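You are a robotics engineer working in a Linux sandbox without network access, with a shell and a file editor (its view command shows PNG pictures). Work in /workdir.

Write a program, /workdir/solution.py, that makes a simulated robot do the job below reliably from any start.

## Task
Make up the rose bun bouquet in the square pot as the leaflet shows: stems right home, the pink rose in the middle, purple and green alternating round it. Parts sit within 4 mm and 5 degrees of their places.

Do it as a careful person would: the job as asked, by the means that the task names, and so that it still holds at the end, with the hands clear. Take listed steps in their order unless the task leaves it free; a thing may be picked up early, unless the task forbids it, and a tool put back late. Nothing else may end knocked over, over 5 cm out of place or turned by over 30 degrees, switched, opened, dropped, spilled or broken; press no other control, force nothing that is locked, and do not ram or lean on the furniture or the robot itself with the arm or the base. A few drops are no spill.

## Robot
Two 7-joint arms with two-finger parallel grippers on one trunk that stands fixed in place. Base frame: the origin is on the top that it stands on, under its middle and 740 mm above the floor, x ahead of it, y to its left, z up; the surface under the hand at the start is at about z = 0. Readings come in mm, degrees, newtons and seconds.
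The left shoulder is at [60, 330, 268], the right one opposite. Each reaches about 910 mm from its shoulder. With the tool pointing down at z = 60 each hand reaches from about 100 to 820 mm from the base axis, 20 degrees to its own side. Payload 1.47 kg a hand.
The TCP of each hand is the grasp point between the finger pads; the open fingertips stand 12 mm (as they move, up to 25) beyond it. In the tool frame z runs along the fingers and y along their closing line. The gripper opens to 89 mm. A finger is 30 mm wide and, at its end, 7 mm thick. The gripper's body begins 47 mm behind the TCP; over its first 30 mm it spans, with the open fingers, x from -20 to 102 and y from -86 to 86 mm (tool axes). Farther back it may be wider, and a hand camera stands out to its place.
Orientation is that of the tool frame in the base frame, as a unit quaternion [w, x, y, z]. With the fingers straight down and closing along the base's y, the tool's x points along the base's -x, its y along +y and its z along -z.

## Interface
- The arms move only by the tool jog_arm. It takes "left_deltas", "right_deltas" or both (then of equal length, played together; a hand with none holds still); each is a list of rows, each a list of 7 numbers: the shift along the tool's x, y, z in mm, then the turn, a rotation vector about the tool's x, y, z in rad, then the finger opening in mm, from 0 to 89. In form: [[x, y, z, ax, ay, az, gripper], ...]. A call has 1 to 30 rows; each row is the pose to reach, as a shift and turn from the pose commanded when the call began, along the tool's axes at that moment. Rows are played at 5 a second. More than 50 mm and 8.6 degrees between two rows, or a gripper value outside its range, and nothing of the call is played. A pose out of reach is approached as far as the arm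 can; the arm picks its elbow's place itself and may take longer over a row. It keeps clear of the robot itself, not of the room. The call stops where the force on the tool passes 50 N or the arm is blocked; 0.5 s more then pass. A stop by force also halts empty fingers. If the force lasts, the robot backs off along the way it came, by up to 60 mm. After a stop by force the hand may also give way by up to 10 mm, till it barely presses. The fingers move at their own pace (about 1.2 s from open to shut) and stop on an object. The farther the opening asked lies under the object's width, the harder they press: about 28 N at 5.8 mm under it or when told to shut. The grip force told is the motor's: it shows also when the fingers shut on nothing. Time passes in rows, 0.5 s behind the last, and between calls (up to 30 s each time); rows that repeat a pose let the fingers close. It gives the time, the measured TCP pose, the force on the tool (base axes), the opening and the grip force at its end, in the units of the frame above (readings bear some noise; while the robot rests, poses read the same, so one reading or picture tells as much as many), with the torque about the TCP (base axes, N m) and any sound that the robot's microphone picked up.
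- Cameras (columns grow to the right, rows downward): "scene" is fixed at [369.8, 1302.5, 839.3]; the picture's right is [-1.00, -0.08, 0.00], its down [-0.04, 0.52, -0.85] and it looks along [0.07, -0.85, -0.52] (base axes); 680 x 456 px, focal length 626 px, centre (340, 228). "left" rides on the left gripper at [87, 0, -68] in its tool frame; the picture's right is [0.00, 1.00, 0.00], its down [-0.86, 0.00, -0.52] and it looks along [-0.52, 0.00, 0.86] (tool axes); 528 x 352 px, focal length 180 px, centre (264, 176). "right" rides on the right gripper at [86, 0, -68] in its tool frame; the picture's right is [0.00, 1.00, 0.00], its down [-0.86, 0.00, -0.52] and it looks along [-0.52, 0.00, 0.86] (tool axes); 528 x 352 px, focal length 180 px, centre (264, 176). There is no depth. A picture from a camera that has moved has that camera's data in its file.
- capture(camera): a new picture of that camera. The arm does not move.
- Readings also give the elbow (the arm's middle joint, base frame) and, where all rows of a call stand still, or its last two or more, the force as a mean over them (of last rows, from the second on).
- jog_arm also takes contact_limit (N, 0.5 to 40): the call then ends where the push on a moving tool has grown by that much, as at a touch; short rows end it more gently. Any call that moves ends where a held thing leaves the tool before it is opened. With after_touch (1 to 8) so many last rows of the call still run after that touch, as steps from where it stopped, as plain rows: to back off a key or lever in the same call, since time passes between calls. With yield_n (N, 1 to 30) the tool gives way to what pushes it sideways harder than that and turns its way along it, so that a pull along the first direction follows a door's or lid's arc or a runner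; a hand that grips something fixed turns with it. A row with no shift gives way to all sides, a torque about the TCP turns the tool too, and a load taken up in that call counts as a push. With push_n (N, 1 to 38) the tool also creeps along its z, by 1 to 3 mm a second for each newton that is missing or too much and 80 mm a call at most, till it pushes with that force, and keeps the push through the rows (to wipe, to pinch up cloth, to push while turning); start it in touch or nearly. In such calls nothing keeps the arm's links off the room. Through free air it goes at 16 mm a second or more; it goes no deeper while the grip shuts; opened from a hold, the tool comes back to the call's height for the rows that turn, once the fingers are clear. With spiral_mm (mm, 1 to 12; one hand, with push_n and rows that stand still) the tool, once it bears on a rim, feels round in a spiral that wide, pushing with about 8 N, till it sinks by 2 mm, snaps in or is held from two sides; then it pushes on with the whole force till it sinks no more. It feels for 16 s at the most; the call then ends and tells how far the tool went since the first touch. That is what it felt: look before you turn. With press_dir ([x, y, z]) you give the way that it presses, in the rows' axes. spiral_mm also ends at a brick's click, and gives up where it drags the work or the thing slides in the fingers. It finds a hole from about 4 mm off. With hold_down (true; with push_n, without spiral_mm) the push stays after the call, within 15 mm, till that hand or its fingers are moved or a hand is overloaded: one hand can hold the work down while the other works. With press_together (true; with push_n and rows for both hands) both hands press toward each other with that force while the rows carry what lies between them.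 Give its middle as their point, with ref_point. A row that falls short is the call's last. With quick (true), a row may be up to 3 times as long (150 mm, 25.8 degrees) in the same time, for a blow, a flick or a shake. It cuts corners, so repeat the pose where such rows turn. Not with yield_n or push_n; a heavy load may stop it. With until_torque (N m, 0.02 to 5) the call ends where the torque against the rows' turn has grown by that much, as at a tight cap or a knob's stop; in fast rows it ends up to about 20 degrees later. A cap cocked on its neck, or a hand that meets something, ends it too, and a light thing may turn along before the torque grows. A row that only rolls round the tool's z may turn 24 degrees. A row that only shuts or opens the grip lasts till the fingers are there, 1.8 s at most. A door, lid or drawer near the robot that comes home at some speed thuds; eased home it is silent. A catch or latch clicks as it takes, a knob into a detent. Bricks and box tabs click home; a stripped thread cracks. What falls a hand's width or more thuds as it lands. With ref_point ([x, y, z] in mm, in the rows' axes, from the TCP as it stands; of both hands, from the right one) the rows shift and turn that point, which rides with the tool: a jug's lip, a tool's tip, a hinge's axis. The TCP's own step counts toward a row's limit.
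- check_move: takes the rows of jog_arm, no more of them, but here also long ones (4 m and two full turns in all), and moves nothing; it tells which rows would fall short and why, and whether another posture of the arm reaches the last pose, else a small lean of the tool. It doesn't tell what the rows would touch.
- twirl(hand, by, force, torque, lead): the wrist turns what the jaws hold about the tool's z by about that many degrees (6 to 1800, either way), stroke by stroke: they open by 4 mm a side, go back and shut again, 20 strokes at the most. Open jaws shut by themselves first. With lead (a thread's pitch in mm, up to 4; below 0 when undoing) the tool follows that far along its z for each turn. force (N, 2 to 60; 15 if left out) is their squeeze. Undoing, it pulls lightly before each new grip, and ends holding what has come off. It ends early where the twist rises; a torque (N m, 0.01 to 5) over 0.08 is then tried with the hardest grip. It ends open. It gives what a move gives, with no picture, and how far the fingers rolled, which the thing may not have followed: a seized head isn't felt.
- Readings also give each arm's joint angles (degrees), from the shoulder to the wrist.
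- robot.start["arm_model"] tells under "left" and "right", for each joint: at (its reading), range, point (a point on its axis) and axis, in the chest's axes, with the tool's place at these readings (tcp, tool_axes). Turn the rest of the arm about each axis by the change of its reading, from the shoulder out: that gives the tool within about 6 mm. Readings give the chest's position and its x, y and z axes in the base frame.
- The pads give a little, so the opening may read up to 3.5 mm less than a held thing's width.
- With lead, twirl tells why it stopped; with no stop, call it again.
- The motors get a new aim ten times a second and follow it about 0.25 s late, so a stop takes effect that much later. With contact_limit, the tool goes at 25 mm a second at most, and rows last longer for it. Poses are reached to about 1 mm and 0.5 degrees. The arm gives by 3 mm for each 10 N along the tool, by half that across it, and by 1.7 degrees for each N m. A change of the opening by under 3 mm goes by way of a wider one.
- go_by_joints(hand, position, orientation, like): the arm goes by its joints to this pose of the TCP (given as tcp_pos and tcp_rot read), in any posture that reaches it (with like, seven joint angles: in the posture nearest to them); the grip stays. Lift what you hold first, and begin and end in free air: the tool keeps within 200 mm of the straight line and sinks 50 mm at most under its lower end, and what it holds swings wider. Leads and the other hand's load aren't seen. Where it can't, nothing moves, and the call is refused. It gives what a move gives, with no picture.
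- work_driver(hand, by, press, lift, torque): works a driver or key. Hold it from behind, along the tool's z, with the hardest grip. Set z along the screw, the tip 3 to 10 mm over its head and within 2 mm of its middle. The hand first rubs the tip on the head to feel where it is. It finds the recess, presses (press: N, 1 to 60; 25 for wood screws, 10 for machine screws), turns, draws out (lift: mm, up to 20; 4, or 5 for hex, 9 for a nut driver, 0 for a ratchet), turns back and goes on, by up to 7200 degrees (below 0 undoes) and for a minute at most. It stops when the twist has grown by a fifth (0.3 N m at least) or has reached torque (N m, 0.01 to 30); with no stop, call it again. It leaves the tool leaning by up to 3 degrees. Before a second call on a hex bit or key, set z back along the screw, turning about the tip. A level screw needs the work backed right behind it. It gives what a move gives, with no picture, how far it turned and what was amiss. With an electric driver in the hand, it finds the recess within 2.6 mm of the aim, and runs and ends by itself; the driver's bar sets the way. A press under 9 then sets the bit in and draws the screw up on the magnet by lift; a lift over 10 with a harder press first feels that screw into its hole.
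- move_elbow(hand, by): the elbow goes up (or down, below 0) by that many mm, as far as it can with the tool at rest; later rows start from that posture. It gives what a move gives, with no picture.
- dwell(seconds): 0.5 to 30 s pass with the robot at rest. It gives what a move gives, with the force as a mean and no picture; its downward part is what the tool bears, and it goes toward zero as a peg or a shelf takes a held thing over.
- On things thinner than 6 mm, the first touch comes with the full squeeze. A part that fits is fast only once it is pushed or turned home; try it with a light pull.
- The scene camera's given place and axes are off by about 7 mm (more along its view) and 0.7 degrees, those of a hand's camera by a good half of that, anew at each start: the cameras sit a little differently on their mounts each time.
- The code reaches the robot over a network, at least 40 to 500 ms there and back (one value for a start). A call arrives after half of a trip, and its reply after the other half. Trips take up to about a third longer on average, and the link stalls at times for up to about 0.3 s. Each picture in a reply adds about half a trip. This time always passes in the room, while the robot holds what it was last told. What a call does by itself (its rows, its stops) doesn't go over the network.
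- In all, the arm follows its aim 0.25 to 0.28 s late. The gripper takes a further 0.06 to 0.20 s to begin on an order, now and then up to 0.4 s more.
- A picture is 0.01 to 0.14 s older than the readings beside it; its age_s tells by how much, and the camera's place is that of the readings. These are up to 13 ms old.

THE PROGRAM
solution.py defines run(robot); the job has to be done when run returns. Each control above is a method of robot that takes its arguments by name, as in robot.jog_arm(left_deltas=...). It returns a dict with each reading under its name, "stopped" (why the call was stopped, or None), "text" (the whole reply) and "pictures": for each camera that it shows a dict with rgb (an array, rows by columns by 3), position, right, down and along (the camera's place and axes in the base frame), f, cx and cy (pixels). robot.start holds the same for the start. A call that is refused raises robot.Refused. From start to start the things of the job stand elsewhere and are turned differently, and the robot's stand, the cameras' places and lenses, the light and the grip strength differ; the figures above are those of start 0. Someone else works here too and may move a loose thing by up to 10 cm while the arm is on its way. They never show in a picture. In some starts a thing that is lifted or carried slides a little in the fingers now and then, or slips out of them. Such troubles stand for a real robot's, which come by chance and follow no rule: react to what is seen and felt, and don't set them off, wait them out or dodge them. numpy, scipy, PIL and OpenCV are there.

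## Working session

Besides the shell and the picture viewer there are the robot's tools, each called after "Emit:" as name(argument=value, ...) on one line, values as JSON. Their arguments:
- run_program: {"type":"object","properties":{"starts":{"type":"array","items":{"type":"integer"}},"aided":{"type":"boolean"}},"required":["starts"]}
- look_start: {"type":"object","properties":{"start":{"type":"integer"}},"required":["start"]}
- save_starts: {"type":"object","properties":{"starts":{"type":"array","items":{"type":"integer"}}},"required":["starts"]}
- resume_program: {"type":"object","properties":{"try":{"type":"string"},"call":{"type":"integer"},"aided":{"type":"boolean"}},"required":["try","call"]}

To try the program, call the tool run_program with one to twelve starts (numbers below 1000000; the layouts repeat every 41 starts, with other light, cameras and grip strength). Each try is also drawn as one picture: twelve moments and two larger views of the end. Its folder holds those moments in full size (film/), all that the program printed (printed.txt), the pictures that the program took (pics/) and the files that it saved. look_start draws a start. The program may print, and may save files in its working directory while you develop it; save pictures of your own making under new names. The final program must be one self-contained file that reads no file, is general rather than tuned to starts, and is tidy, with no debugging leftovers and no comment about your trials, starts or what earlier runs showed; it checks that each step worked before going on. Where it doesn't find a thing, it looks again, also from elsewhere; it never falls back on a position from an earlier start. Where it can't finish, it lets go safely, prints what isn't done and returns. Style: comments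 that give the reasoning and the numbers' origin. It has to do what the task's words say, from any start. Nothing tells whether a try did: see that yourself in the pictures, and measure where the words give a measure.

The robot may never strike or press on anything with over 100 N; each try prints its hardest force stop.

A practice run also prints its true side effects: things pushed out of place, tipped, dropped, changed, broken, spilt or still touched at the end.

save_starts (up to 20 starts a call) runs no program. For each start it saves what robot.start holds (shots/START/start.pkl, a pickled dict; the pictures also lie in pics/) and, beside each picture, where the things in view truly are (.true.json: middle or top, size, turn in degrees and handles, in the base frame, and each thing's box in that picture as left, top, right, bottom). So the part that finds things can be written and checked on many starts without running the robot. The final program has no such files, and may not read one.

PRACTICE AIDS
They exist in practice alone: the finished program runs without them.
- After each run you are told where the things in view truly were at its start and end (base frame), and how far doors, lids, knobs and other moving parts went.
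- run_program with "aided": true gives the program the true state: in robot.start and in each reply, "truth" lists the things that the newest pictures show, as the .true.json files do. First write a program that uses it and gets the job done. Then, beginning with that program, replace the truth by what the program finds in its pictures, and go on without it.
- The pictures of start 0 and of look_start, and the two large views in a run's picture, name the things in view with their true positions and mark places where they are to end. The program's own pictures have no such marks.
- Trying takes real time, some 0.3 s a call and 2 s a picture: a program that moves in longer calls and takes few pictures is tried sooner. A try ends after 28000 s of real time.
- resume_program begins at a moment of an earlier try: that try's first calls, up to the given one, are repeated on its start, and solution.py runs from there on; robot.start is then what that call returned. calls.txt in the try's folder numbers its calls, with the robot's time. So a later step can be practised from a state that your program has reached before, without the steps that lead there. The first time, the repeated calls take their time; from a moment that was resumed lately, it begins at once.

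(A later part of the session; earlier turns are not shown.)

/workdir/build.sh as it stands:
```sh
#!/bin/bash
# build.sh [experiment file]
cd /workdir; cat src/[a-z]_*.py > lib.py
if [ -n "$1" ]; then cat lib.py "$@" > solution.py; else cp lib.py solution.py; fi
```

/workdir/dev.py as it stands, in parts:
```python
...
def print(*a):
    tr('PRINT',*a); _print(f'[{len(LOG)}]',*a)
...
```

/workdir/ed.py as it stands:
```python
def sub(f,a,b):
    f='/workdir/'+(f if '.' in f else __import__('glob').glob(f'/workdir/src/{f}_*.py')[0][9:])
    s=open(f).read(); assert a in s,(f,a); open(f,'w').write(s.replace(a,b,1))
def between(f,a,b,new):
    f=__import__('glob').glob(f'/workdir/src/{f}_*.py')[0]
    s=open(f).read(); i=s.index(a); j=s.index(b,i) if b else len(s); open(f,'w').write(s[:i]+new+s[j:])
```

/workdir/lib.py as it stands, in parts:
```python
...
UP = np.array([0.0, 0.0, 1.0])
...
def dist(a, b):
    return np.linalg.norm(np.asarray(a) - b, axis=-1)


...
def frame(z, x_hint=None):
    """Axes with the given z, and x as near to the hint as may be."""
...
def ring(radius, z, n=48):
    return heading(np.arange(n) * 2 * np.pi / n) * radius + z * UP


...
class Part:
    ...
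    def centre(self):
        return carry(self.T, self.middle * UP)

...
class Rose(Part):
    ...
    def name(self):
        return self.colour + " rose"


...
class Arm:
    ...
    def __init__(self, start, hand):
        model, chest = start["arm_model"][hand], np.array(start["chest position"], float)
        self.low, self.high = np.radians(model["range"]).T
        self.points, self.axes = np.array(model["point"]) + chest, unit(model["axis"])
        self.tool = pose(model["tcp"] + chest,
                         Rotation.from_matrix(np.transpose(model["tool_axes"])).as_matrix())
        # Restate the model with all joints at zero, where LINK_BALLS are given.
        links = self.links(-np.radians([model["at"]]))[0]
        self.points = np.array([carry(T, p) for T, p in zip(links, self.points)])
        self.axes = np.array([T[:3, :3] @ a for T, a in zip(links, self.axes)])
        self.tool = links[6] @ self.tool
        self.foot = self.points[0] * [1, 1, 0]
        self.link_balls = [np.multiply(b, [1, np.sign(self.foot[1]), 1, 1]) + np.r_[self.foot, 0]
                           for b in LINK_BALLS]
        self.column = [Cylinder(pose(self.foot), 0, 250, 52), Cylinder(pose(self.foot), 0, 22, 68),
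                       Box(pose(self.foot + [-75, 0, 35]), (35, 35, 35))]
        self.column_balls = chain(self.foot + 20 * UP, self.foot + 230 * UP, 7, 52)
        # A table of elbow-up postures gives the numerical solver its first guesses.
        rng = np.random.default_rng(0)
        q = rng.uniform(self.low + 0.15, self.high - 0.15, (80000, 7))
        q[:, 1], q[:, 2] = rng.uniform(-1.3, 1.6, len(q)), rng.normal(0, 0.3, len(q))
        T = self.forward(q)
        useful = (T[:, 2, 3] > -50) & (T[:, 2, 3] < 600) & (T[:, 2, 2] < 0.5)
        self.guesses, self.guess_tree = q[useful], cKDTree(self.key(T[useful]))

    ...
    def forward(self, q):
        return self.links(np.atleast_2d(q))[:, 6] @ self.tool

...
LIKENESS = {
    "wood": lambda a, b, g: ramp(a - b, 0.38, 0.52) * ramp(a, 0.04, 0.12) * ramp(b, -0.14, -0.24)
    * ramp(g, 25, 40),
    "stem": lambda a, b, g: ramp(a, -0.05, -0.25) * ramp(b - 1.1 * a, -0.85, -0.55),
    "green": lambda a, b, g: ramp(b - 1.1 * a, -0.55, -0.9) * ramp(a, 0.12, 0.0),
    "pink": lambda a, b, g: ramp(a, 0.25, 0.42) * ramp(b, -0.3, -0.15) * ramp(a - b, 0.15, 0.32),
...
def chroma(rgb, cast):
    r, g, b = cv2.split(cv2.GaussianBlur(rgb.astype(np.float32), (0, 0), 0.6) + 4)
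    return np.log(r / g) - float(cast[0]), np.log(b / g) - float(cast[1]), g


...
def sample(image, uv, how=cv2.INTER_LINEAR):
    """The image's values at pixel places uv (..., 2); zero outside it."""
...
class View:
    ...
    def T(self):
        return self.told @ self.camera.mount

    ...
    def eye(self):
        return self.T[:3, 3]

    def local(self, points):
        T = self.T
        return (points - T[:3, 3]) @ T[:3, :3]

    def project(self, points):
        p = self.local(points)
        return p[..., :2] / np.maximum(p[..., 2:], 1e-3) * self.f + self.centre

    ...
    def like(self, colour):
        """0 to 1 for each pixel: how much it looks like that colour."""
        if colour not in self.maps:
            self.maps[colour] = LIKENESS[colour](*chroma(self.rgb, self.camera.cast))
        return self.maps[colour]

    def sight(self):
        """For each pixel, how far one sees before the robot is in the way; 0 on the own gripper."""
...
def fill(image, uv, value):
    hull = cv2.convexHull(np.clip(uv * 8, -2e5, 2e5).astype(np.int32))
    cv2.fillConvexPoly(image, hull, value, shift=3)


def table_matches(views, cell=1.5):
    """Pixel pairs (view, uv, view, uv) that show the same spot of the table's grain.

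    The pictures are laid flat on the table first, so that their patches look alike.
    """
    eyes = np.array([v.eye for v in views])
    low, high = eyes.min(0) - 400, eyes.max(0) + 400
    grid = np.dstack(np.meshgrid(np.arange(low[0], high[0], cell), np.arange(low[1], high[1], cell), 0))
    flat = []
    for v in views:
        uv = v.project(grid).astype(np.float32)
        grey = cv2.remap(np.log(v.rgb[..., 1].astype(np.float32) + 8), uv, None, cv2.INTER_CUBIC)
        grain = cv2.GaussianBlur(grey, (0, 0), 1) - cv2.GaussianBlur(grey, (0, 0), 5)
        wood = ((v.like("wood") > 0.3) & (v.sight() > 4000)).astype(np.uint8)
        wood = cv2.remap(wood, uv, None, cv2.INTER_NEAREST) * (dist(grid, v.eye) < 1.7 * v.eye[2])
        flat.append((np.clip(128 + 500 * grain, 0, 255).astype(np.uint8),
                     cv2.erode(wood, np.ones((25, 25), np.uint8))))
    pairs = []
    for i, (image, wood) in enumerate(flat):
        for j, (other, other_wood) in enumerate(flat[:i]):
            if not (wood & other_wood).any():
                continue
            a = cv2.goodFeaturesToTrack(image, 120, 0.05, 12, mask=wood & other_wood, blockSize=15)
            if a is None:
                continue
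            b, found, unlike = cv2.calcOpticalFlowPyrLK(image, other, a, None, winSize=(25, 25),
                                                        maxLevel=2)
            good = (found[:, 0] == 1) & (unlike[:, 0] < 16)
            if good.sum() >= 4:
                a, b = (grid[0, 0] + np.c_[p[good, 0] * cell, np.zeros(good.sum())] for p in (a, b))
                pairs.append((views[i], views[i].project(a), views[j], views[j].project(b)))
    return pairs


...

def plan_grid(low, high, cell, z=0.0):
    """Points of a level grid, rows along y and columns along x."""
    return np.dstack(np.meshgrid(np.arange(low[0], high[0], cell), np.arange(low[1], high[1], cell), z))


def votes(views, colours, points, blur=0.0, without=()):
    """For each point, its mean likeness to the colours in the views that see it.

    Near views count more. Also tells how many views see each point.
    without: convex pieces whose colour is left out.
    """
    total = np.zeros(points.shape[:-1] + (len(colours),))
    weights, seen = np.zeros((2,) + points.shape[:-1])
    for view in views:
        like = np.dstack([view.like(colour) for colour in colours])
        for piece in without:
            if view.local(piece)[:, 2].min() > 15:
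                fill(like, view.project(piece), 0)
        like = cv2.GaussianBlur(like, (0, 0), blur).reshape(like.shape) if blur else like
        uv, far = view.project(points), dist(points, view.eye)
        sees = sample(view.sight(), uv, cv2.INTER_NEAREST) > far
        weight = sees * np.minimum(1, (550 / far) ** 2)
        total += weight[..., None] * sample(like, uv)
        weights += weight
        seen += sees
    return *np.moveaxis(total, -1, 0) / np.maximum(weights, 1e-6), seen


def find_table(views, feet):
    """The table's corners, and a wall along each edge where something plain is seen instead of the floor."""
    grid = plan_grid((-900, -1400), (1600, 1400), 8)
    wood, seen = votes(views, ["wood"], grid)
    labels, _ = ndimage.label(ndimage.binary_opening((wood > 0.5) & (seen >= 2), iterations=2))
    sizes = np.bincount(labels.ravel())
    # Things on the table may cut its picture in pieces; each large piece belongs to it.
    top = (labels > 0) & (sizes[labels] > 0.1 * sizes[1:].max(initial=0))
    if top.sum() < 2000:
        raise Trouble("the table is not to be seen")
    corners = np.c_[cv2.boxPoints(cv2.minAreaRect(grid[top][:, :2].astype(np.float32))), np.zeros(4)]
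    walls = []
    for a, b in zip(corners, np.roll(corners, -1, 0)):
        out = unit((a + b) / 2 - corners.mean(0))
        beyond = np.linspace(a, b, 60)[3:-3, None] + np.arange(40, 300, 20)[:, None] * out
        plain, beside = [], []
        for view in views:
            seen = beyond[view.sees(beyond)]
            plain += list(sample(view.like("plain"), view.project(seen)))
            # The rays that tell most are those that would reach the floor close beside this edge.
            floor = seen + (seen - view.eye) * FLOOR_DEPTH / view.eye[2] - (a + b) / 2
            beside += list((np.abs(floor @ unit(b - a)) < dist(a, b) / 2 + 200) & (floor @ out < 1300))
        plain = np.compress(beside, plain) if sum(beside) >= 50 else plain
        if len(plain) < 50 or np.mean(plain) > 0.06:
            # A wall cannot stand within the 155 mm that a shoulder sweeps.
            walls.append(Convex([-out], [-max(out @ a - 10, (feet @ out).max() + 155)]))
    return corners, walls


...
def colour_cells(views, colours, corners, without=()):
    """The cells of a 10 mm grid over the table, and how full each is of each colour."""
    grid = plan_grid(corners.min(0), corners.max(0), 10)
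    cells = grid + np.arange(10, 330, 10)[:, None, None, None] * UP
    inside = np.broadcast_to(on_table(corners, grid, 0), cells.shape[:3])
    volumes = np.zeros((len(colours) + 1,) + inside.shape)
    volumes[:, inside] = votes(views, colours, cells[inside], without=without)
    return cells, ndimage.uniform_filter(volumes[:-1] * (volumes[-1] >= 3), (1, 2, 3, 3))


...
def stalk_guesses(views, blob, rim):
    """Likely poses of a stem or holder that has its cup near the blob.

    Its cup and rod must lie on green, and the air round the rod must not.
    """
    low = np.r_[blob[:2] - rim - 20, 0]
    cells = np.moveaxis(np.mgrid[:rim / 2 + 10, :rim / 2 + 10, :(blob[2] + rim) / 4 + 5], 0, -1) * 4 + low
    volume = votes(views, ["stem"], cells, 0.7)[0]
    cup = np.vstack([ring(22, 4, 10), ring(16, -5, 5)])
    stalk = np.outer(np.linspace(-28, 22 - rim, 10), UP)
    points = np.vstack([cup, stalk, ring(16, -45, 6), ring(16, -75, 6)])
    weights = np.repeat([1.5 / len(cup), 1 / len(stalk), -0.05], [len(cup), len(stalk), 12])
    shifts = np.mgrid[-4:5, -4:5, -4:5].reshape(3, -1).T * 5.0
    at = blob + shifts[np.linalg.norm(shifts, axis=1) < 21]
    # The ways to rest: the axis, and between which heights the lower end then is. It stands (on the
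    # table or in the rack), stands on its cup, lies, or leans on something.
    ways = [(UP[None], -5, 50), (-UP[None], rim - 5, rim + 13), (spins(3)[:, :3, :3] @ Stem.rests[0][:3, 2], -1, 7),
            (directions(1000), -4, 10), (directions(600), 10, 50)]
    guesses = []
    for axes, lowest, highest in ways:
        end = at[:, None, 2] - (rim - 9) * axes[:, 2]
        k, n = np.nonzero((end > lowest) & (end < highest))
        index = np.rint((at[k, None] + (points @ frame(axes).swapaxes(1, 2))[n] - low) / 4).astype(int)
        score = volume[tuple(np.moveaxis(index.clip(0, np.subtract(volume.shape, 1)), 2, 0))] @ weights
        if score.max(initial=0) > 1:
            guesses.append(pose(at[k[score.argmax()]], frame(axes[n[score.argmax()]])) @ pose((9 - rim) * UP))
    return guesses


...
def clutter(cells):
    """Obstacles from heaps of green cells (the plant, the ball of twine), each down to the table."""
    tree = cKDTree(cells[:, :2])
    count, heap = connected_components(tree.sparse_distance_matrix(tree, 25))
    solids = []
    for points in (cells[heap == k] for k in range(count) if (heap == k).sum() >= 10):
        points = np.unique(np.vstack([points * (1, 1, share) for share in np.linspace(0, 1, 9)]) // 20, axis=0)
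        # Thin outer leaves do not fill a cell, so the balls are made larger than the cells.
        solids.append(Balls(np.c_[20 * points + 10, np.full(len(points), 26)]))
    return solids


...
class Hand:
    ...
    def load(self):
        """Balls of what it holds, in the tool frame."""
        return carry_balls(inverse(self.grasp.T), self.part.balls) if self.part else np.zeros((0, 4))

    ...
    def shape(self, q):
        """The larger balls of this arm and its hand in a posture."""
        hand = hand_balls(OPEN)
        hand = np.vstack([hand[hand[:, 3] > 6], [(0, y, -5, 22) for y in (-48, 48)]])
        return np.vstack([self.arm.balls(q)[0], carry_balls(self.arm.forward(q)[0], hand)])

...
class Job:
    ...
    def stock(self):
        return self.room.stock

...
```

```bash
cd /workdir; python3 - <<'E'
from ed import *
sub('e','''            self.maps[colour] = LIKENESS[colour](*chroma(self.rgb, self.camera.cast))
        return self.maps[colour]''','''            self.maps[colour] = np.uint8(255 * LIKENESS[colour](*chroma(self.rgb, self.camera.cast)))
        return self.maps[colour] / np.float32(255)''')
sub('d','''        T = self.forward(q)
        useful''','''        T = np.concatenate([self.forward(batch) for batch in np.split(q, 40)])
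        useful''')
between('e','    eyes = np.array([v.eye for v in views])','    pairs = []','''    eyes = np.array([v.eye for v in views])
    low = eyes[:, :2].min(0) - 400
    size = tuple(((eyes[:, :2].max(0) + 400 - low) / cell).astype(int).tolist())

    def on_top(uv):
        return np.c_[low + cell * uv, np.zeros(len(uv))]

    flat = []
    for v in views:
        foot, radius = (v.eye[:2] - low) / cell, 1.37 * v.eye[2] / cell  # out to 54 degrees from the plumb line
        spots = foot + ring(50, 0, 4)[:, :2] + 100 * v.T[:2, 2]
        warp = cv2.getPerspectiveTransform(np.float32(v.project(on_top(spots))), np.float32(spots))
        grey = cv2.warpPerspective(np.log(v.rgb[..., 1] + np.float32(8)), warp, size, flags=cv2.INTER_CUBIC)
        grain = cv2.GaussianBlur(grey, (0, 0), 1) - cv2.GaussianBlur(grey, (0, 0), 5)
        wood = np.uint8((v.like("wood") > 0.3) & (v.sight() > 4000))
        wood = cv2.warpPerspective(wood, warp, size, flags=cv2.INTER_NEAREST)
        wood &= cv2.circle(0 * wood, foot.astype(int).tolist(), int(radius), 1, -1)
        flat.append((np.uint8(np.clip(128 + 500 * grain, 0, 255)), cv2.erode(wood, np.ones((25, 25), np.uint8))))
''')
sub('e','''                a, b = (grid[0, 0] + np.c_[p[good, 0] * cell, np.zeros(good.sum())] for p in (a, b))
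''','''                a, b = on_top(a[good, 0]), on_top(b[good, 0])
''')
between('f','    total = np.zeros(points.shape[:-1]','def find_table','''    flat = points.reshape(-1, 3)
    total = np.zeros((len(flat), len(colours)), np.float32)
    weights, seen = np.zeros((2, len(flat)), np.float32)
    for view in views:
        like = np.dstack([view.like(colour) for colour in colours])
        for piece in without:
            if view.local(piece)[:, 2].min() > 15:
                fill(like, view.project(piece), 0)
        like = cv2.GaussianBlur(like, (0, 0), blur).reshape(like.shape) if blur else like
        for batch in batches(len(flat), 30000):
            uv, far = view.project(flat[batch]), dist(flat[batch], view.eye)
            sees = sample(view.sight(), uv, cv2.INTER_NEAREST) > far
            weight = sees * np.minimum(1, (550 / far) ** 2)
            total[batch] += weight[:, None] * sample(like, uv)
            weights[batch] += weight
            seen[batch] += sees
    return [values.reshape(points.shape[:-1]) for values in (*total.T / np.maximum(weights, 1e-6), seen)]


''')
sub('f','def plan_grid(','''def batches(count, size):
    """Slices that keep the arrays of a large computation small."""
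    return [slice(start, start + size) for start in range(0, count, size)]


def plan_grid(''')
sub('f','''    volumes = np.zeros((len(colours) + 1,) + inside.shape)''','''    volumes = np.zeros((len(colours) + 1,) + inside.shape, np.float32)''')
sub('f','''    cells = grid + np.arange(10, 330, 10)[:, None, None, None] * UP
''','''    cells = np.float32(grid + np.arange(10, 330, 10)[:, None, None, None] * UP)
''')
sub('f','''        index = np.rint((at[k, None] + (points @ frame(axes).swapaxes(1, 2))[n] - low) / 4).astype(int)
        score = volume[tuple(np.moveaxis(index.clip(0, np.subtract(volume.shape, 1)), 2, 0))] @ weights
''','''        turned, score = points @ frame(axes).swapaxes(1, 2), np.zeros(len(k))
        for batch in batches(len(k), 3000):
            index = np.rint((at[k[batch], None] + turned[n[batch]] - low) / 4).astype(int)
            score[batch] = volume[tuple(index.clip(0, np.subtract(volume.shape, 1)).T)].T @ weights
''')
between('f','    tree = cKDTree(cells[:, :2])','    solids = []','''    columns, column = np.unique(cells[:, :2], axis=0, return_inverse=True)
    tree = cKDTree(columns)
    count, heap = connected_components(tree.sparse_distance_matrix(tree, 25))
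    heap = heap[column.ravel()]
''')
E
./build.sh dev.py; python3 /tmp/m2.py 017_start11 2>&1 | uniq -w 12; cat caltest.py | head -30
```

```text
none {'VmHWM': 13, 'RssAnon': 5, 'RssFile': 7} traced 0 0
import {'VmHWM': 102, 'RssAnon': 50, 'RssFile': 50} traced 0 0
room {'VmHWM': 132, 'RssAnon': 79, 'RssFile': 53} traced 10 30
views {'VmHWM': 133, 'RssAnon': 79, 'RssFile': 54} traced 28 29
cal {'VmHWM': 277, 'RssAnon': 187, 'RssFile': 59} traced 59 142
table {'VmHWM': 277, 'RssAnon': 187, 'RssFile': 59} traced 65 72
find_rectangle {'VmHWM': 277, 'RssAnon': 187, 'RssFile': 61} traced 65 76
find_rack {'VmHWM': 277, 'RssAnon': 199, 'RssFile': 61} traced 79 113
find_rectangle {'VmHWM': 277, 'RssAnon': 199, 'RssFile': 61} traced 85 95
colour_cells {'VmHWM': 284, 'RssAnon': 223, 'RssFile': 61} traced 121 151
find_rectangle {'VmHWM': 284, 'RssAnon': 223, 'RssFile': 61} traced 121 131
stalk_guesses {'VmHWM': 284, 'RssAnon': 223, 'RssFile': 61} traced 121 136
colour_cells {'VmHWM': 293, 'RssAnon': 231, 'RssFile': 61} traced 128 148
clutter {'VmHWM': 294, 'RssAnon': 231, 'RssFile': 62} traced 116 117
stock {'VmHWM': 294, 'RssAnon': 231, 'RssFile': 62} traced 101 116
['stem']
plan {'VmHWM': 294, 'RssAnon': 231, 'RssFile': 62} traced 101 101
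view_of {'VmHWM': 321, 'RssAnon': 239, 'RssFile': 62} traced 102 154
make_way {'VmHWM': 321, 'RssAnon': 239, 'RssFile': 62} traced 101 115
import pickle,cv2,numpy as np,sys,time
from explib import *
from scipy.optimize import least_squares
def cam0(p):
    R=np.column_stack([p['right'],p['down'],p['along']]); u,s,vt=np.linalg.svd(R); return np.array(p['position'],float),u@vt
def cam(p,x):
    t,R=cam0(p); return t+R@x[:3],R@Rot.from_rotvec(x[3:6]/300).as_matrix()
def proj(p,x,X):
    t,R=cam(p,x); d=(X-t)@R; z=np.maximum(d[...,2:],1e-3); return d[...,:2]/z*p['f']+[p['cx']-.5,p['cy']-.5]
def back(p,x,uv):
    t,R=cam(p,x); n=(uv-[p['cx']-.5,p['cy']-.5])/p['f']
    if len(x)>7: n=(n+x[9:11]/180)*(1+x[7]/300+x[8]/300*(n**2).sum(1,keepdims=True))
    d=np.c_[n,np.ones(len(n))]@R.T; return t+d*((x[6]-t[2])/d[:,2:])
def wood(rgb):
    h=cv2.cvtColor(cv2.GaussianBlur(rgb,(0,0),1),cv2.COLOR_RGB2HSV)
    m=(h[...,0]>5)&(h[...,0]<27)&(h[...,1]>75)&(h[...,2]>50); m[322:]=0; return m
def calib(P,nx=7,verbose=True):
    x=np.zeros(11); res=1.5
    for it in range(3):
        c=np.mean([p['position'] for p in P],0)
        g=np.stack(np.meshgrid(c[0]+np.arange(-450,450,res),c[1]+np.arange(-450,450,res)),-1); G=np.dstack([g,np.full(g.shape[:2],x[6])])
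        O=[]
        for p in P:
            uv=proj(p,x,G).astype('f4'); gr=np.log(p['rgb'][...,1].astype('f4')+8)
            im=cv2.remap(gr,uv,None,cv2.INTER_CUBIC); m=cv2.remap(wood(p['rgb']).astype('u1'),uv,None,cv2.INTER_NEAREST)
            im=cv2.GaussianBlur(im,(0,0),1.0); im=im-cv2.GaussianBlur(im,(0,0),5)
            t,R=cam(p,x); m[np.linalg.norm(G-t,axis=2)>t[2]*1.6]=0
            O.append((np.clip(128+im*500,0,255).astype('u1'),cv2.erode(m,np.ones((27,27),'u1'))))
        M=[]
        for i in range(len(P)):
```

View /workdir/runs/017_start15/film.png

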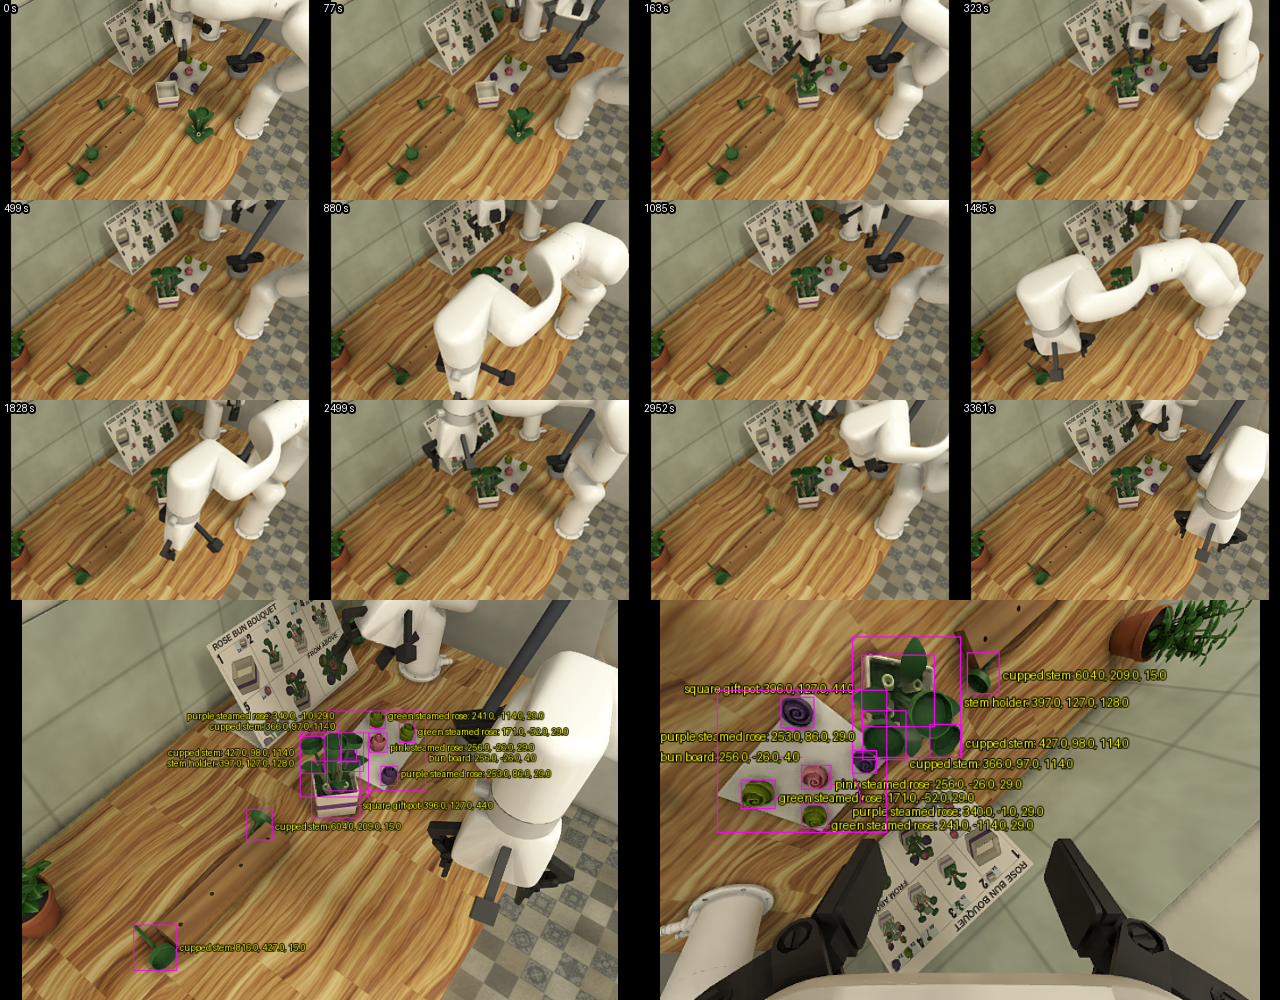

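```bash
cd /workdir; grep -v '  pic' runs/017_start15/trace.txt | grep -v '    fit' | cut -c1-330 | awk -F'[][]' '$2<=210' | grep -E 'survey|plan_|PRINT'; cat t2.py; cat fake.py
```

```text
[48] survey -> 18 views, walls 2, missing [] hol[289. 323.  95.] pot[396. 127.  50.] ste[703. 115.  25.] ste[741. 381.  59.] ste[580. 175.  24.] ste[791. 458.  25.] gre[ 240. -114.   27.] gre[172. -52.  27.] pur[253.  85.  27.] pur[341.   0.  27.] pin[257. -27.  26.] 30.8s
[48] plan_transfer -> holder [288.7 322.7  95.1] cost 5.0 left -0/53 open 71 direct 1.7s
[60] plan_transfer -> holder [288.9 322.9  95. ] cost 7.0 left -0/53 open 71 direct 1.1s
[82] plan_transfer -> stem [741.5 381.5  59.4] cost 5.0 left 35/53 open 71 direct 2.6s
[88] plan_transfer -> stem [741.2 381.7  59.2] cost 7.0 left 35/53 open 71 direct 1.0s
[111] plan_transfer -> stem [702.9 115.1  24.6] cost 10.1 left 78/53 open 71 relay [532.1 635.9   2.8] 4.2s
[117] plan_transfer -> stem [703.  115.2  24.4] cost 12.2 left -78/53 open 71 relay [492.1 667.4   2.8] 2.2s
[130] plan_transfer -> stem [521.1 574.1  24.1] cost 5.0 left 35/53 open 71 direct 2.2s
[135] plan_transfer -> stem [523.9 574.7  24.6] cost 6.9 left 35/53 open 71 direct 1.1s
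[160] plan_transfer -> NONE 1.7s
[160] PRINT Setback: there is no way to get a stem into its place.
[200] survey -> 14 views, walls 2, missing [] hol*[397. 127. 141.] pot*[397. 127.  50.] ste*[356.  86. 154.] ste*[437.  86. 154.] ste[580. 175.  24.] ste[791. 458.  24.] gre[ 240. -113.   26.] gre[172. -52.  27.] pur[253.  85.  27.] pur[341.   0.  27.] pin[256. -28.  27.] 12.4s
[207] plan_transfer -> NONE 2.1s
[207] PRINT Setback: there is no way to get a stem into its place.
from fake import *
import sys
def truth_stock(s,truth):
    parts,fix,walls=truth_parts(truth); st=Stock.__new__(Stock); st.parts=parts
    g=lambda n:[pose(np.array(t['centre'])*[1,1,0],turn(UP*t['yaw']*DEG)) for t in truth if n in t['name']]
    st.board=g('board')[0]; lf=g('leaflet'); rk=g('rack')
    if not rk:
        sm=[p for p in parts if p.name=='stem' and p.tilt<.1]
    st.fixtures=[leaflet_solid(lf[0],8) if lf else Cylinder(pose([2e3,0,0]),0,1,1),Box(st.board@pose(4*UP),BOARD_HALF),Box(rk[0]@pose(20*UP),np.add(RACK_HALF,(2,1,0))) if rk else Cylinder(pose([2e3,0,0]),0,1,1)]
    B=st.board; c=np.mean([p.centre for p in parts],0)*[1,1,0]; n=B[:3,1]*np.sign(B[:3,1]@c); e=B[:3,0]
    st.corners=np.array([c+a*e+b*n for a,b in((-750,-380),(750,-380),(750,330),(-750,330))])
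    return st,walls
if __name__=='__main__':
  for s in map(int,sys.argv[1:]):
    t0=time.time(); F=Fake(s); job=Job(F); room=job.room; room.stock,room.walls=truth_stock(s,F.start['truth']); st=room.stock; out=[]
    for it in range(20):
        step=job.next_step()
        if not step: break
        parts=[p for p in st.named(step[0]) if p.seat is None]
        pl=plan_transfer(room,parts,step[1],room.hands,lambda h,*but:room.solids(*but)+h.other.shoulder())
        if not pl.part:
            out.append(f'NONE-{step[0]}{[p.centre.round() for p in parts]}'); pl=Plan(0,parts[0],None,step[1][0],None)
        else: out.append(f"{step[0][0]}{pl.cost:.0f}{pl.pick.hand.name[0]}{np.degrees(np.arctan2(-pl.pick.grasp.T[2,0],-pl.pick.grasp.T[2,2])):.0f}{'r' if pl.pick.grasp.width<10 else ''}{'>' if pl.rest is not None else ''}")
        if pl.rest is not None: pl.part.T=pl.rest
        elif step[0]=='holder': pl.part.T=pl.place.base.T@IN_POT; st.seat(pl.part,np.eye(4)); st.seat(pl.place.base,inverse(IN_POT))
        else: st.seat(pl.part,pl.place.base.seat@pl.place.offset)
    print(s,' '.join(out),round(time.time()-t0),flush=True)
from off import *
import json,glob
exec(open('devbase.py').read())
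def truth_of(s):
    seen={}
    for f in glob.glob(f'shots/{s}/pics/*.true.json'):
        for t in json.load(open(f))['things']: seen[(t['name'],tuple(t['centre']))]=t
    return [seen[k] for k in sorted(seen)]
class Fake:
    class Refused(Exception): pass
    def __init__(s,n):
        s.start=pickle.load(open(f'shots/{n}/start.pkl','rb')); s.start['truth']=truth_of(n)
        s.arm={h:Arm(s.start,h) for h in HANDS}; s.q={h:np.radians(s.start[h+'_joint angles']) for h in HANDS}; s.w={h:89. for h in HANDS}
    def reply(s):
        r=dict(stopped=None,text='')
        for h in HANDS:
            T=s.arm[h].forward(s.q[h])[0]; x,y,z,w=Rotation.from_matrix(T[:3,:3]).as_quat()
            r.update({h+'_tcp_pos':T[:3,3],h+'_tcp_rot':[w,x,y,z],h+'_joint angles':np.degrees(s.q[h]),h+'_width':s.w[h],h+'_ft_force':[0,0,0],h+'_finger_force':0})
        return r
    def go_by_joints(s,hand,position,orientation,like): s.q[hand]=np.radians(like); return s.reply()
    def capture(s,camera): return dict(pictures=s.start['pictures'],text='')
    def jog_arm(s,**kw):
        for h in HANDS:
            if h+'_deltas' in kw:
                T0=s.arm[h].forward(s.q[h])[0]
                for r in kw[h+'_deltas']:
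                    q,ok=s.arm[h].track((T0@pose(r[:3],turn(r[3:6])))[None],s.q[h][None]); s.q[h]=q[0]; s.w[h]=r[6]
        return s.reply()
```

```bash
cd /workdir; python3 - <<'E'
import pickle
s,L=pickle.load(open('runs/017_start15/log.pkl','rb')); T={}
for k,r in L[:45]:
    if not isinstance(r,str):
        for t in r.get('truth') or []: T[t['name'],tuple(t['centre'])]=t
for t in T.values():
    if 'rose' not in t['name']: print(t)
E
```

```text
{'name': 'square gift pot', 'centre': [396.0, 127.0, 44.0], 'size': [100.0, 100.0, 87.0], 'yaw': -1.0, 'tilt': 0, 'foot_top_z': [0.0, 87.0]}
{'name': 'stem holder', 'centre': [289.0, 323.0, 82.0], 'size': [156.0, 156.0, 163.0], 'yaw': 29.0, 'tilt': 0, 'foot_top_z': [0.0, 163.0]}
{'name': 'cupped stem', 'centre': [816.0, 427.0, 15.0], 'size': [55.0, 52.0, 115.0], 'yaw': -140.0, 'tilt': 78, 'foot_top_z': [-25.0, 55.0]}
{'name': 'cupped stem', 'centre': [756.0, 351.0, 35.0], 'size': [55.0, 52.0, 115.0], 'yaw': -35.0, 'tilt': 55, 'foot_top_z': [-26.0, 96.0]}
{'name': 'cupped stem', 'centre': [667.0, 94.0, 15.0], 'size': [55.0, 52.0, 115.0], 'yaw': 122.0, 'tilt': 78, 'foot_top_z': [-25.0, 55.0]}
{'name': 'cupped stem', 'centre': [604.0, 209.0, 15.0], 'size': [55.0, 52.0, 115.0], 'yaw': -37.0, 'tilt': 78, 'foot_top_z': [-25.0, 55.0]}
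{'name': 'leaflet', 'centre': [463.0, -273.0, 133.0], 'size': [420.0, 193.0, 265.0], 'yaw': -137.0, 'tilt': 0, 'foot_top_z': [0.0, 265.0]}
{'name': 'bun board', 'centre': [256.0, -26.0, 4.0], 'size': [230.0, 170.0, 8.0], 'yaw': -131.0, 'tilt': 0, 'foot_top_z': [0.0, 8.0]}
{'name': 'stem rack', 'centre': [656.0, 324.0, 20.0], 'size': [320.0, 70.0, 40.0], 'yaw': -137.0, 'tilt': 0, 'foot_top_z': [0.0, 40.0]}
```

```bash
cd /workdir; mkdir -p v/st; cat > state.py <<'E'
# state.py run call... : replays and saves the job's state; load_state(name) rebuilds it with the present lib
import sys,pickle,types,io
def dump(m,job,name):
    room=job.room
    d=dict(start=room.hands[0].robot.start,corners=room.corners,walls=room.walls,stock=room.stock,
           hands=[{k:v for k,v in h.__dict__.items() if k in('T','q','width','opening','part','grasp','bias','camera','pressing','shunned','trail')} for h in room.hands])
    sys.modules['sol']=m; pickle.dump(d,open(f'/workdir/v/st/{name}.pkl','wb'))
def load_state(name,G):
    class U(pickle.Unpickler):
        def find_class(s,mod,n): return G[n] if mod=='sol' else super().find_class(mod,n)
    d=U(open(f'/workdir/v/st/{name}.pkl','rb')).load()
    class R: start=d['start']
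    job=G['Job'](R()); room=job.room; room.corners,room.walls,room.stock=d['corners'],d['walls'],d['stock']
    for h,v in zip(room.hands,d['hands']): h.__dict__.update(v)
    return job
if __name__=='__main__':
    from rp import rp
    m,job=rp(sys.argv[1],int(sys.argv[2])); dump(m,job,f'{sys.argv[1]}_{sys.argv[2]}'); print('saved',sys.argv[1:],[(p.name[:3],p.centre.round()) for p in job.room.stock.parts])
E
grep -v '  pic' runs/017_start4/trace.txt | cut -c1-260 | awk -F'[][]' '$2>=140 && $2<=462' | grep -v '    fit [gph]' ; (python3 state.py 017_start15 159 & python3 state.py 017_start4 458; wait)
```

```text
[142]    jog_arm left [417.3, 154.1, 191.3] F [0.5, -0.2, 0.9] w 52.3 28.0 ['stopped in row 4 (left hand): touch']
[150] insert 
[153]    jog_arm left [420.4, 152.2, 201.6] F [-0.3, 1.2, -1.0] w 52.3 27.9 
[154]     fit stem 1 H 0.84/250 moved [-0.9 -0.3  0.5] 3.4 err [0.8 0.1 0.1] tilt 25.8/25
[154]     fit stem 1 S 0.80/222 moved [-1.6  1.6 -0.3] 3.0 err [-0.8  2.3 -0. ] tilt 22.7/22
[156]    jog_arm left [418.1, 155.7, 191.8] F [0.5, 0.3, 1.0] w 52.3 28.3 ['stopped in row 5 (left hand): touch']
[159]    jog_arm left [419.4, 158.9, 192.7] F [0.0, -0.2, 0.3] w 52.3 28.5 ['stopped in row 4 (left hand): touch']
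[162]    jog_arm left [416.9, 153.6, 191.3] F [-0.4, -0.1, -0.3] w 52.3 28.3 ['stopped in row 4 (left hand): touch']
[170] insert 
[173]    jog_arm left [419.9, 152.7, 202.2] F [0.2, -0.6, -0.3] w 52.3 27.2 
[174]     fit stem 1 H 0.90/241 moved [-0.9 -0.4  0.6] 3.8 err [1.  0.6 0.3] tilt 26.4/25
[174]     fit stem 1 S 0.79/223 moved [-1.8  0.7 -0.3] 3.5 err [-0.8  1.3 -0. ] tilt 22.7/22
[176]    jog_arm left [418.7, 156.1, 191.6] F [-0.5, 0.1, 2.1] w 52.3 27.8 ['stopped in row 5 (left hand): touch']
[179]    jog_arm left [420.2, 158.6, 192.8] F [1.0, 0.7, 1.1] w 52.3 28.2 ['stopped in row 4 (left hand): touch']
[182]    jog_arm left [417.4, 153.4, 191.0] F [0.2, -0.2, 0.9] w 52.3 27.9 ['stopped in row 5 (left hand): touch']
[184] PRINT Setback: the stem does not go into its place.
[185] lay_down 
[188]     fit stem 1 H 0.95/270 moved [0.1 0.9 1.3] 3.1 err [ 0.1 -0.   0.2] tilt 76.6/77
[189]    jog_arm left [601.2, 507.7, 36.8] F [0.0, -0.4, -0.3] w 52.3 27.8 ['stopped in row 25 (left hand): touch']
[227] survey -> 14 views, walls 2, missing [] hol*[405. 236. 141.] pot*[405. 236.  50.] ste*[350. 221. 154.] ste[683.  30.  24.] ste[872. 165.  25.] ste[595. 519.  25.] gre[ 197. -132.   23.] gre[ 329. -163.   27.] pur[174.  -4.  19.] pur[421. -43.  27.] pin[3
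[227] inspect 
[233]     fit stem 2 A 0.99/172 moved [-0.7 -0.2 -1.6] 2.7 err [ 0.7  0.1 -1.1] tilt 23.0/22
[233] plan_transfer -> stem [595.  518.6  24.8] cost 5.4 left 58/53 open 71 direct 2.0s
[238]     fit stem 2 A 0.97/366 moved [ 0.6  0.  -0.5] 4.0 err [-0.  -0.2  0.5] tilt 78.1/78
[238] plan_transfer -> stem [595.5 518.6  24.3] cost 7.2 left 45/53 open 71 direct 0.5s
[238] pick 
[242]     fit stem 1 S 0.98/156 moved [-0.3  0.1 -0. ] 0.1 err [-0.4 -0.2  0.5] tilt 78.1/78
[243]    jog_arm left [607.5, 510.4, 35.4] F [0.1, 0.8, 0.2] w 71.0 0.0 
[244]     fit stem 1 S 0.99/239 moved [-0.3 -0.4 -0.1] 0.1 err [-0.3 -0.7  0.4] tilt 78.1/78
[247]     fit stem 1 H 0.95/239 moved [-0.   0.1  0.9] 1.0 err [0.4 0.1 0.5] tilt 77.4/78
[247] fit 
[249]     fit stem 1 H 0.98/237 moved [-0.1 -0.3  0. ] 0.2 err [0.4 0.  0.3] tilt 22.5/22
[249] insert 
[251]    jog_arm left [385.7, 318.8, 206.7] F [-0.1, -0.2, 1.1] w 53.3 27.6 
[252]     fit stem 1 H 0.93/157 moved [ 0.6  1.3 -0.2] 1.7 err [0.3 0.2 0.4] tilt 23.6/23
[254]    jog_arm left [390.5, 303.0, 167.1] F [0.3, 0.3, 1.3] w 53.3 27.7 ['stopped in row 16 (left hand): touch']
[255]    jog_arm left [391.5, 303.3, 166.3] F [-2.3, 2.9, 10.3] w 53.3 28.0 
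[257] inspect 
[261]     fit stem 2 A 0.94/167 moved [-0.1 -0.  -0.7] 1.3 err [ 1.4 -1.2 -0.3] tilt 22.8/22
[261]     fit stem 2 A 0.97/64 moved [ 0.2 -0.2 -1.2] 1.7 err [ 1.2  0.1 -0.8] tilt 23.0/22
[261] plan_transfer -> stem [683.   29.8  24.4] cost 10.3 left -78/53 open 71 relay [405.  456.1   2.8] 4.1s
[268]     fit stem 2 A 0.97/324 moved [-0.8  0.4 -0.1] 1.5 err [-0.1  0.4  0.3] tilt 77.7/78
[268] plan_transfer -> stem [682.2  30.2  24.3] cost 12.6 left -78/53 open 71 relay [539.3 499.1   2.8] 2.3s
[268] pick 
[271]     fit stem 1 S 0.99/118 moved [-0.4 -0.1 -0.1] 0.0 err [-0.4  0.3  0.3] tilt 77.7/78
[272]    jog_arm left [684.2, 22.4, 37.5] F [-0.4, -0.4, 0.9] w 70.4 0.2 
[273]     fit stem 1 S 0.95/149 moved [-0.3 -0.1  0. ] 0.3 err [-0.2  0.4  0.3] tilt 77.7/78
[276]     fit stem 1 H 0.00/149 moved [0. 0. 0.] 0.0 err [-84.7  92.2  44.1] tilt 77.7/177
[276] PRINT Setback: the stem has slipped.
[277]    jog_arm left [683.8, 22.2, 126.8] F [0.3, 0.2, 0.1] w 32.3 0.1 ['stopped in row 1 (left hand): the held thing left the tool; the commanded pose is now the measured one']
[277] PRINT Setback: the left hand has lost its load.
[321] survey -> 14 views, walls 2, missing [] hol*[406. 235. 141.] pot*[406. 235.  50.] ste*[391. 291. 154.] ste*[350. 220. 154.] ste[748. -29.  15.] ste[873. 165.  24.] gre[ 197. -132.   23.] gre[ 329. -163.   27.] pur[174.  -5.  19.] pur[421. -43.  28.] pin[
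[321] inspect 
[328]     fit stem 2 A 0.95/84 moved [-1.   1.  -2.4] 3.6 err [-1.   1.  -2.9] tilt 19.8/22
[328]     fit stem 2 A 0.99/134 moved [-0.8 -0.2 -1. ] 2.3 err [-0.  -0.4 -0.7] tilt 22.5/22
[332]     fit stem 2 A 0.95/155 moved [-0.6  0.6  0.2] 4.1 err [ 0.3 -0.3  0.4] tilt 22.2/22
[332]     fit stem 2 A 0.99/165 moved [-0.6 -0.1 -0.6] 1.5 err [-0.3 -0.3 -0.5] tilt 21.9/22
[332] plan_transfer -> stem [872.8 164.6  24.1] cost 13.6 left -120/53 open 71 relay [479.5 736.8   2.8] 21.6s
[340]     fit stem 2 A 0.99/415 moved [-1.7  0.8  0.7] 0.1 err [0.4 0.1 0.6] tilt 77.5/78
[340] plan_transfer -> stem [871.  165.3  24.8] cost 13.6 left -120/53 open 71 relay [594.5 407.    2.8] 2.1s
[340] pick 
[343]     fit stem 1 S 0.99/171 moved [-0.  -0.1 -0. ] 0.2 err [0.4 0.1 0.6] tilt 77.5/78
[344]    jog_arm left [870.9, 165.1, 34.9] F [-1.2, 0.5, -0.6] w 70.9 0.1 
[345]     fit stem 1 S 0.94/163 moved [-0.9  0.  -0.1] 0.4 err [-0.3  0.3  0.5] tilt 77.6/78
[348]     fit stem 1 H 0.89/206 moved [-0.2  0.4 -1.2] 0.4 err [ 0.1  0.4 -1. ] tilt 77.8/78
[348] lay_down 
[351]     fit stem 1 H 0.88/203 moved [ 0.1 -0.2 -0.4] 0.9 err [ 0.1 -0.8 -2. ] tilt 76.8/77
[352]    jog_arm left [576.4, 504.3, 34.7] F [-0.3, -0.7, -0.2] w 54.3 27.5 ['stopped in row 24 (left hand): touch']
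[354] inspect 
[354] plan_transfer -> stem [576.5 503.   24.1] cost 5.2 left 25/53 open 71 direct 1.6s
[359]     fit stem 2 A 0.92/333 moved [ 0.3  0.4 -0.1] 1.4 err [ 0.2 -0.3  0.3] tilt 78.1/78
[359] plan_transfer -> stem [576.8 503.4  24.1] cost 7.2 left 45/53 open 71 direct 0.7s
[359] pick 
[363]     fit stem 1 S 0.98/156 moved [ 0.2  0.5 -0. ] 0.1 err [0.3 0.1 0.3] tilt 78.1/78
[364]    jog_arm left [573.4, 517.1, 35.4] F [-0.4, 0.4, 0.6] w 71.0 0.1 
[365]     fit stem 1 S 0.98/238 moved [-0.1  0.9 -0.2] 0.2 err [ 0.1  0.6 -0. ] tilt 77.9/78
[368]     fit stem 1 H 0.15/194 moved [  5.  -20.4   4.2] 22.6 err [-12.8  42.8  78.7] tilt 55.5/78
[368] PRINT Setback: the stem has slipped.
[369]    jog_arm left [573.5, 517.2, 125.3] F [0.3, 0.0, -0.1] w 32.8 0.0 ['stopped in row 1 (left hand): the held thing left the tool; the commanded pose is now the measured one']
[369] PRINT Setback: the left hand has lost its load.
[400]     fit stem 4 A 0.00/41 moved [0. 0. 0.] 0.0 err [-544.9 -532.2  -53.7] tilt 95.1/180
[400]     fit stem 4 A 0.00/42 moved [0. 0. 0.] 0.0 err [-543.4 -539.5  -51.7] tilt 109.6/180
[400]     fit stem 4 A 0.13/118 moved [ 0.5  4.1 -2.5] 4.4 err [471.  -72.   74.1] tilt 4.4/78
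[400]     fit stem 4 A 0.24/66 moved [2.9 3.5 1.5] 4.7 err [497.4 -67.9  86. ] tilt 33.8/78
[400]     fit stem 3 A 0.00/64 moved [0. 0. 0.] 0.0 err [533.  -39.   51.5] tilt 0.0/78
[400]     fit stem 3 A 0.14/86 moved [-1.7 -2.2  0.5] 5.8 err [535.2 -53.9  48.8] tilt 31.2/78
[400]     fit stem 3 A 0.24/88 moved [-0.5 -4.   4.1] 6.8 err [508.9 -60.8  73.4] tilt 42.1/78
[400]     fit stem 2 A 0.00/0 moved [0. 0. 0.] 0.0 err [613.  -39.   41.5] tilt 0.0/78
[400]     fit stem 2 A 0.00/0 moved [0. 0. 0.] 0.0 err [495.5 397.7  -2.8] tilt 22.5/180
[400]     fit stem 2 A 0.00/0 moved [0. 0. 0.] 0.0 err [654.3 -14.9  58.9] tilt 64.2/78
[400] survey -> 14 views, walls 2, missing [] hol*[406. 235. 141.] pot*[406. 235.  50.] ste*[391. 291. 154.] ste*[350. 220. 154.] ste[747. -28.  16.] ste[600. 447.  24.] gre[ 197. -132.   24.] gre[ 328. -162.   27.] pur[174.  -5.  18.] pur[421. -43.  27.] pin[
[400] inspect 
[405]     fit stem 2 A 0.99/155 moved [-0.2  0.4 -1.2] 3.3 err [ 1.  -0.6 -0.9] tilt 22.5/22
[405]     fit stem 2 A 0.88/130 moved [ 0.   0.2 -0.7] 2.0 err [ 2.1 -0.2  0.1] tilt 24.2/22
[405] plan_transfer -> stem [600.3 447.1  24.3] cost 5.1 left 35/53 open 71 direct 1.4s
[411]     fit stem 2 A 0.96/334 moved [-0.9  0.4 -0. ] 1.7 err [-0.4 -0.5  0. ] tilt 77.5/78
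[411] plan_transfer -> stem [599.4 447.5  24.2] cost 7.0 left 35/53 open 71 direct 0.9s
[411] pick 
[415]     fit stem 1 S 0.99/145 moved [-0.1  0.2 -0.1] 0.1 err [-0.5 -0.3  0. ] tilt 77.6/78
[416]    jog_arm left [597.0, 463.2, 34.0] F [0.3, 0.0, -0.1] w 71.2 0.1 
[417]     fit stem 1 S 0.94/221 moved [-0.1  0.5 -0.1] 0.1 err [-0.5 -0.  -0. ] tilt 77.6/78
[420]     fit stem 1 H 0.88/219 moved [ 0.1  0.1 -1.4] 0.3 err [-0.5 -0.  -1.8] tilt 77.7/78
[420] fit 
[423]     fit stem 1 H 0.94/215 moved [ 0.4  0.6 -0. ] 0.2 err [1.7 1.9 0.3] tilt 22.4/22
[423] insert 
[425]    jog_arm left [421.3, 150.2, 208.6] F [0.1, 0.3, -0.1] w 54.2 28.5 
[426]     fit stem 1 H 0.88/196 moved [ 0.2  0.3 -0. ] 0.3 err [ 1.4  2.4 -0.2] tilt 22.6/22
[428]    jog_arm left [417.9, 163.4, 174.6] F [0.4, -0.5, -1.5] w 54.2 27.9 ['stopped in row 13 (left hand): touch']
[429]    jog_arm left [417.5, 165.8, 167.6] F [-1.1, -0.5, 12.5] w 54.2 27.8 
[431] inspect 
[437]     fit stem 2 A 0.90/139 moved [ 1.  -0.7 -0.6] 3.9 err [-1.3 -1.9 -0.9] tilt 20.3/22
[437]     fit stem 2 A 0.81/100 moved [-0.7 -3.2  2.1] 6.5 err [-1.2  0.7  0.9] tilt 16.3/22
[437]     fit stem 2 A 0.82/193 moved [ 0.2  1.4 -0.2] 2.4 err [ 0.4 -1.2 -0.1] tilt 21.8/22
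[437] plan_transfer -> stem [747.2 -28.1  15.7] cost 17.2 right 98/7 open 25 relay [258.3 356.    2.8] 20.0s
[448]     fit stem 2 A 0.87/291 moved [-0.3  0.  -0.9] 1.2 err [-0.1 -0.2 -0.7] tilt 179.8/180
[448] plan_transfer -> stem [746.9 -28.1  14.8] cost 22.5 right 98/7 open 25 relay [275.6 383.5   2.8] 18.8s
[448] pick 
[452]     fit stem 1 S 1.00/116 moved [-0.7  0.1  0. ] 2.1 err [-0.8 -0.1 -0.7] tilt 179.9/180
[453]    jog_arm right [730.3, -26.1, 62.5] F [-1.2, 0.5, 0.0] w 24.9 0.0 
[454]     fit stem 1 S 0.88/123 moved [-0.5  0.2  0.1] 3.8 err [-0.6 -0.  -0.6] tilt 179.8/180
[457]     fit stem 1 H 0.47/185 moved [ 2.5 -0.4  3.6] 4.6 err [-1.2 -0.8  2.4] tilt 175.3/180
[457] lay_down 
[457] PRINT Setback: there is no room to lay the stem down.
[458] lay_down 
[458] PRINT Setback: there is no room to lay the stem down.
[459] lay_down 
[459] PRINT Setback: there is no room to lay the stem down.
[460] lay_down 
[460] PRINT Setback: there is no room to lay the stem down.
[461] lay_down 
[461] PRINT Setback: there is no room to lay the stem down.
[462] lay_down 
[462] PRINT Setback: there is no room to lay the stem down.
saved ['017_start15', '159'] [('hol', array([395., 126., 141.])), ('pot', array([395., 126.,  50.])), ('ste', array([354.,  86., 154.])), ('ste', array([436.,  85., 154.])), ('ste', array([580., 175.,  24.])), ('ste', array([790., 459.,  24.])), ('gre', array([ 240., -114.,   27.])), ('gre', array([172., -52.,  27.])), ('pur', array([253.,  85.,  27.])), ('pur', array([341.,   0.,  27.])), ('pin', array([257., -27.,  26.]))]
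[0] Setback: the stem does not go into its place.
[0] Setback: the stem has slipped.
[0] Setback: the left hand has lost its load.
[0] Setback: the stem has slipped.
[0] Setback: the left hand has lost its load.
[0] Setback: there is no room to lay the stem down.
[0] Setback: there is no room to lay the stem down.
saved ['017_start4', '458'] [('hol', array([404., 235., 141.])), ('pot', array([404., 235.,  50.])), ('ste', array([390., 290., 154.])), ('ste', array([349., 220., 154.])), ('ste', array([748., -29., 108.])), ('ste', array([419., 179., 154.])), ('gre', array([ 197., -132.,   24.])), ('gre', array([ 328., -162.,   27.])), ('pur', array([174.,  -5.,  18.])), ('pur', array([421., -43.,  27.])), ('pin', array([339., -75.,  27.]))]
```

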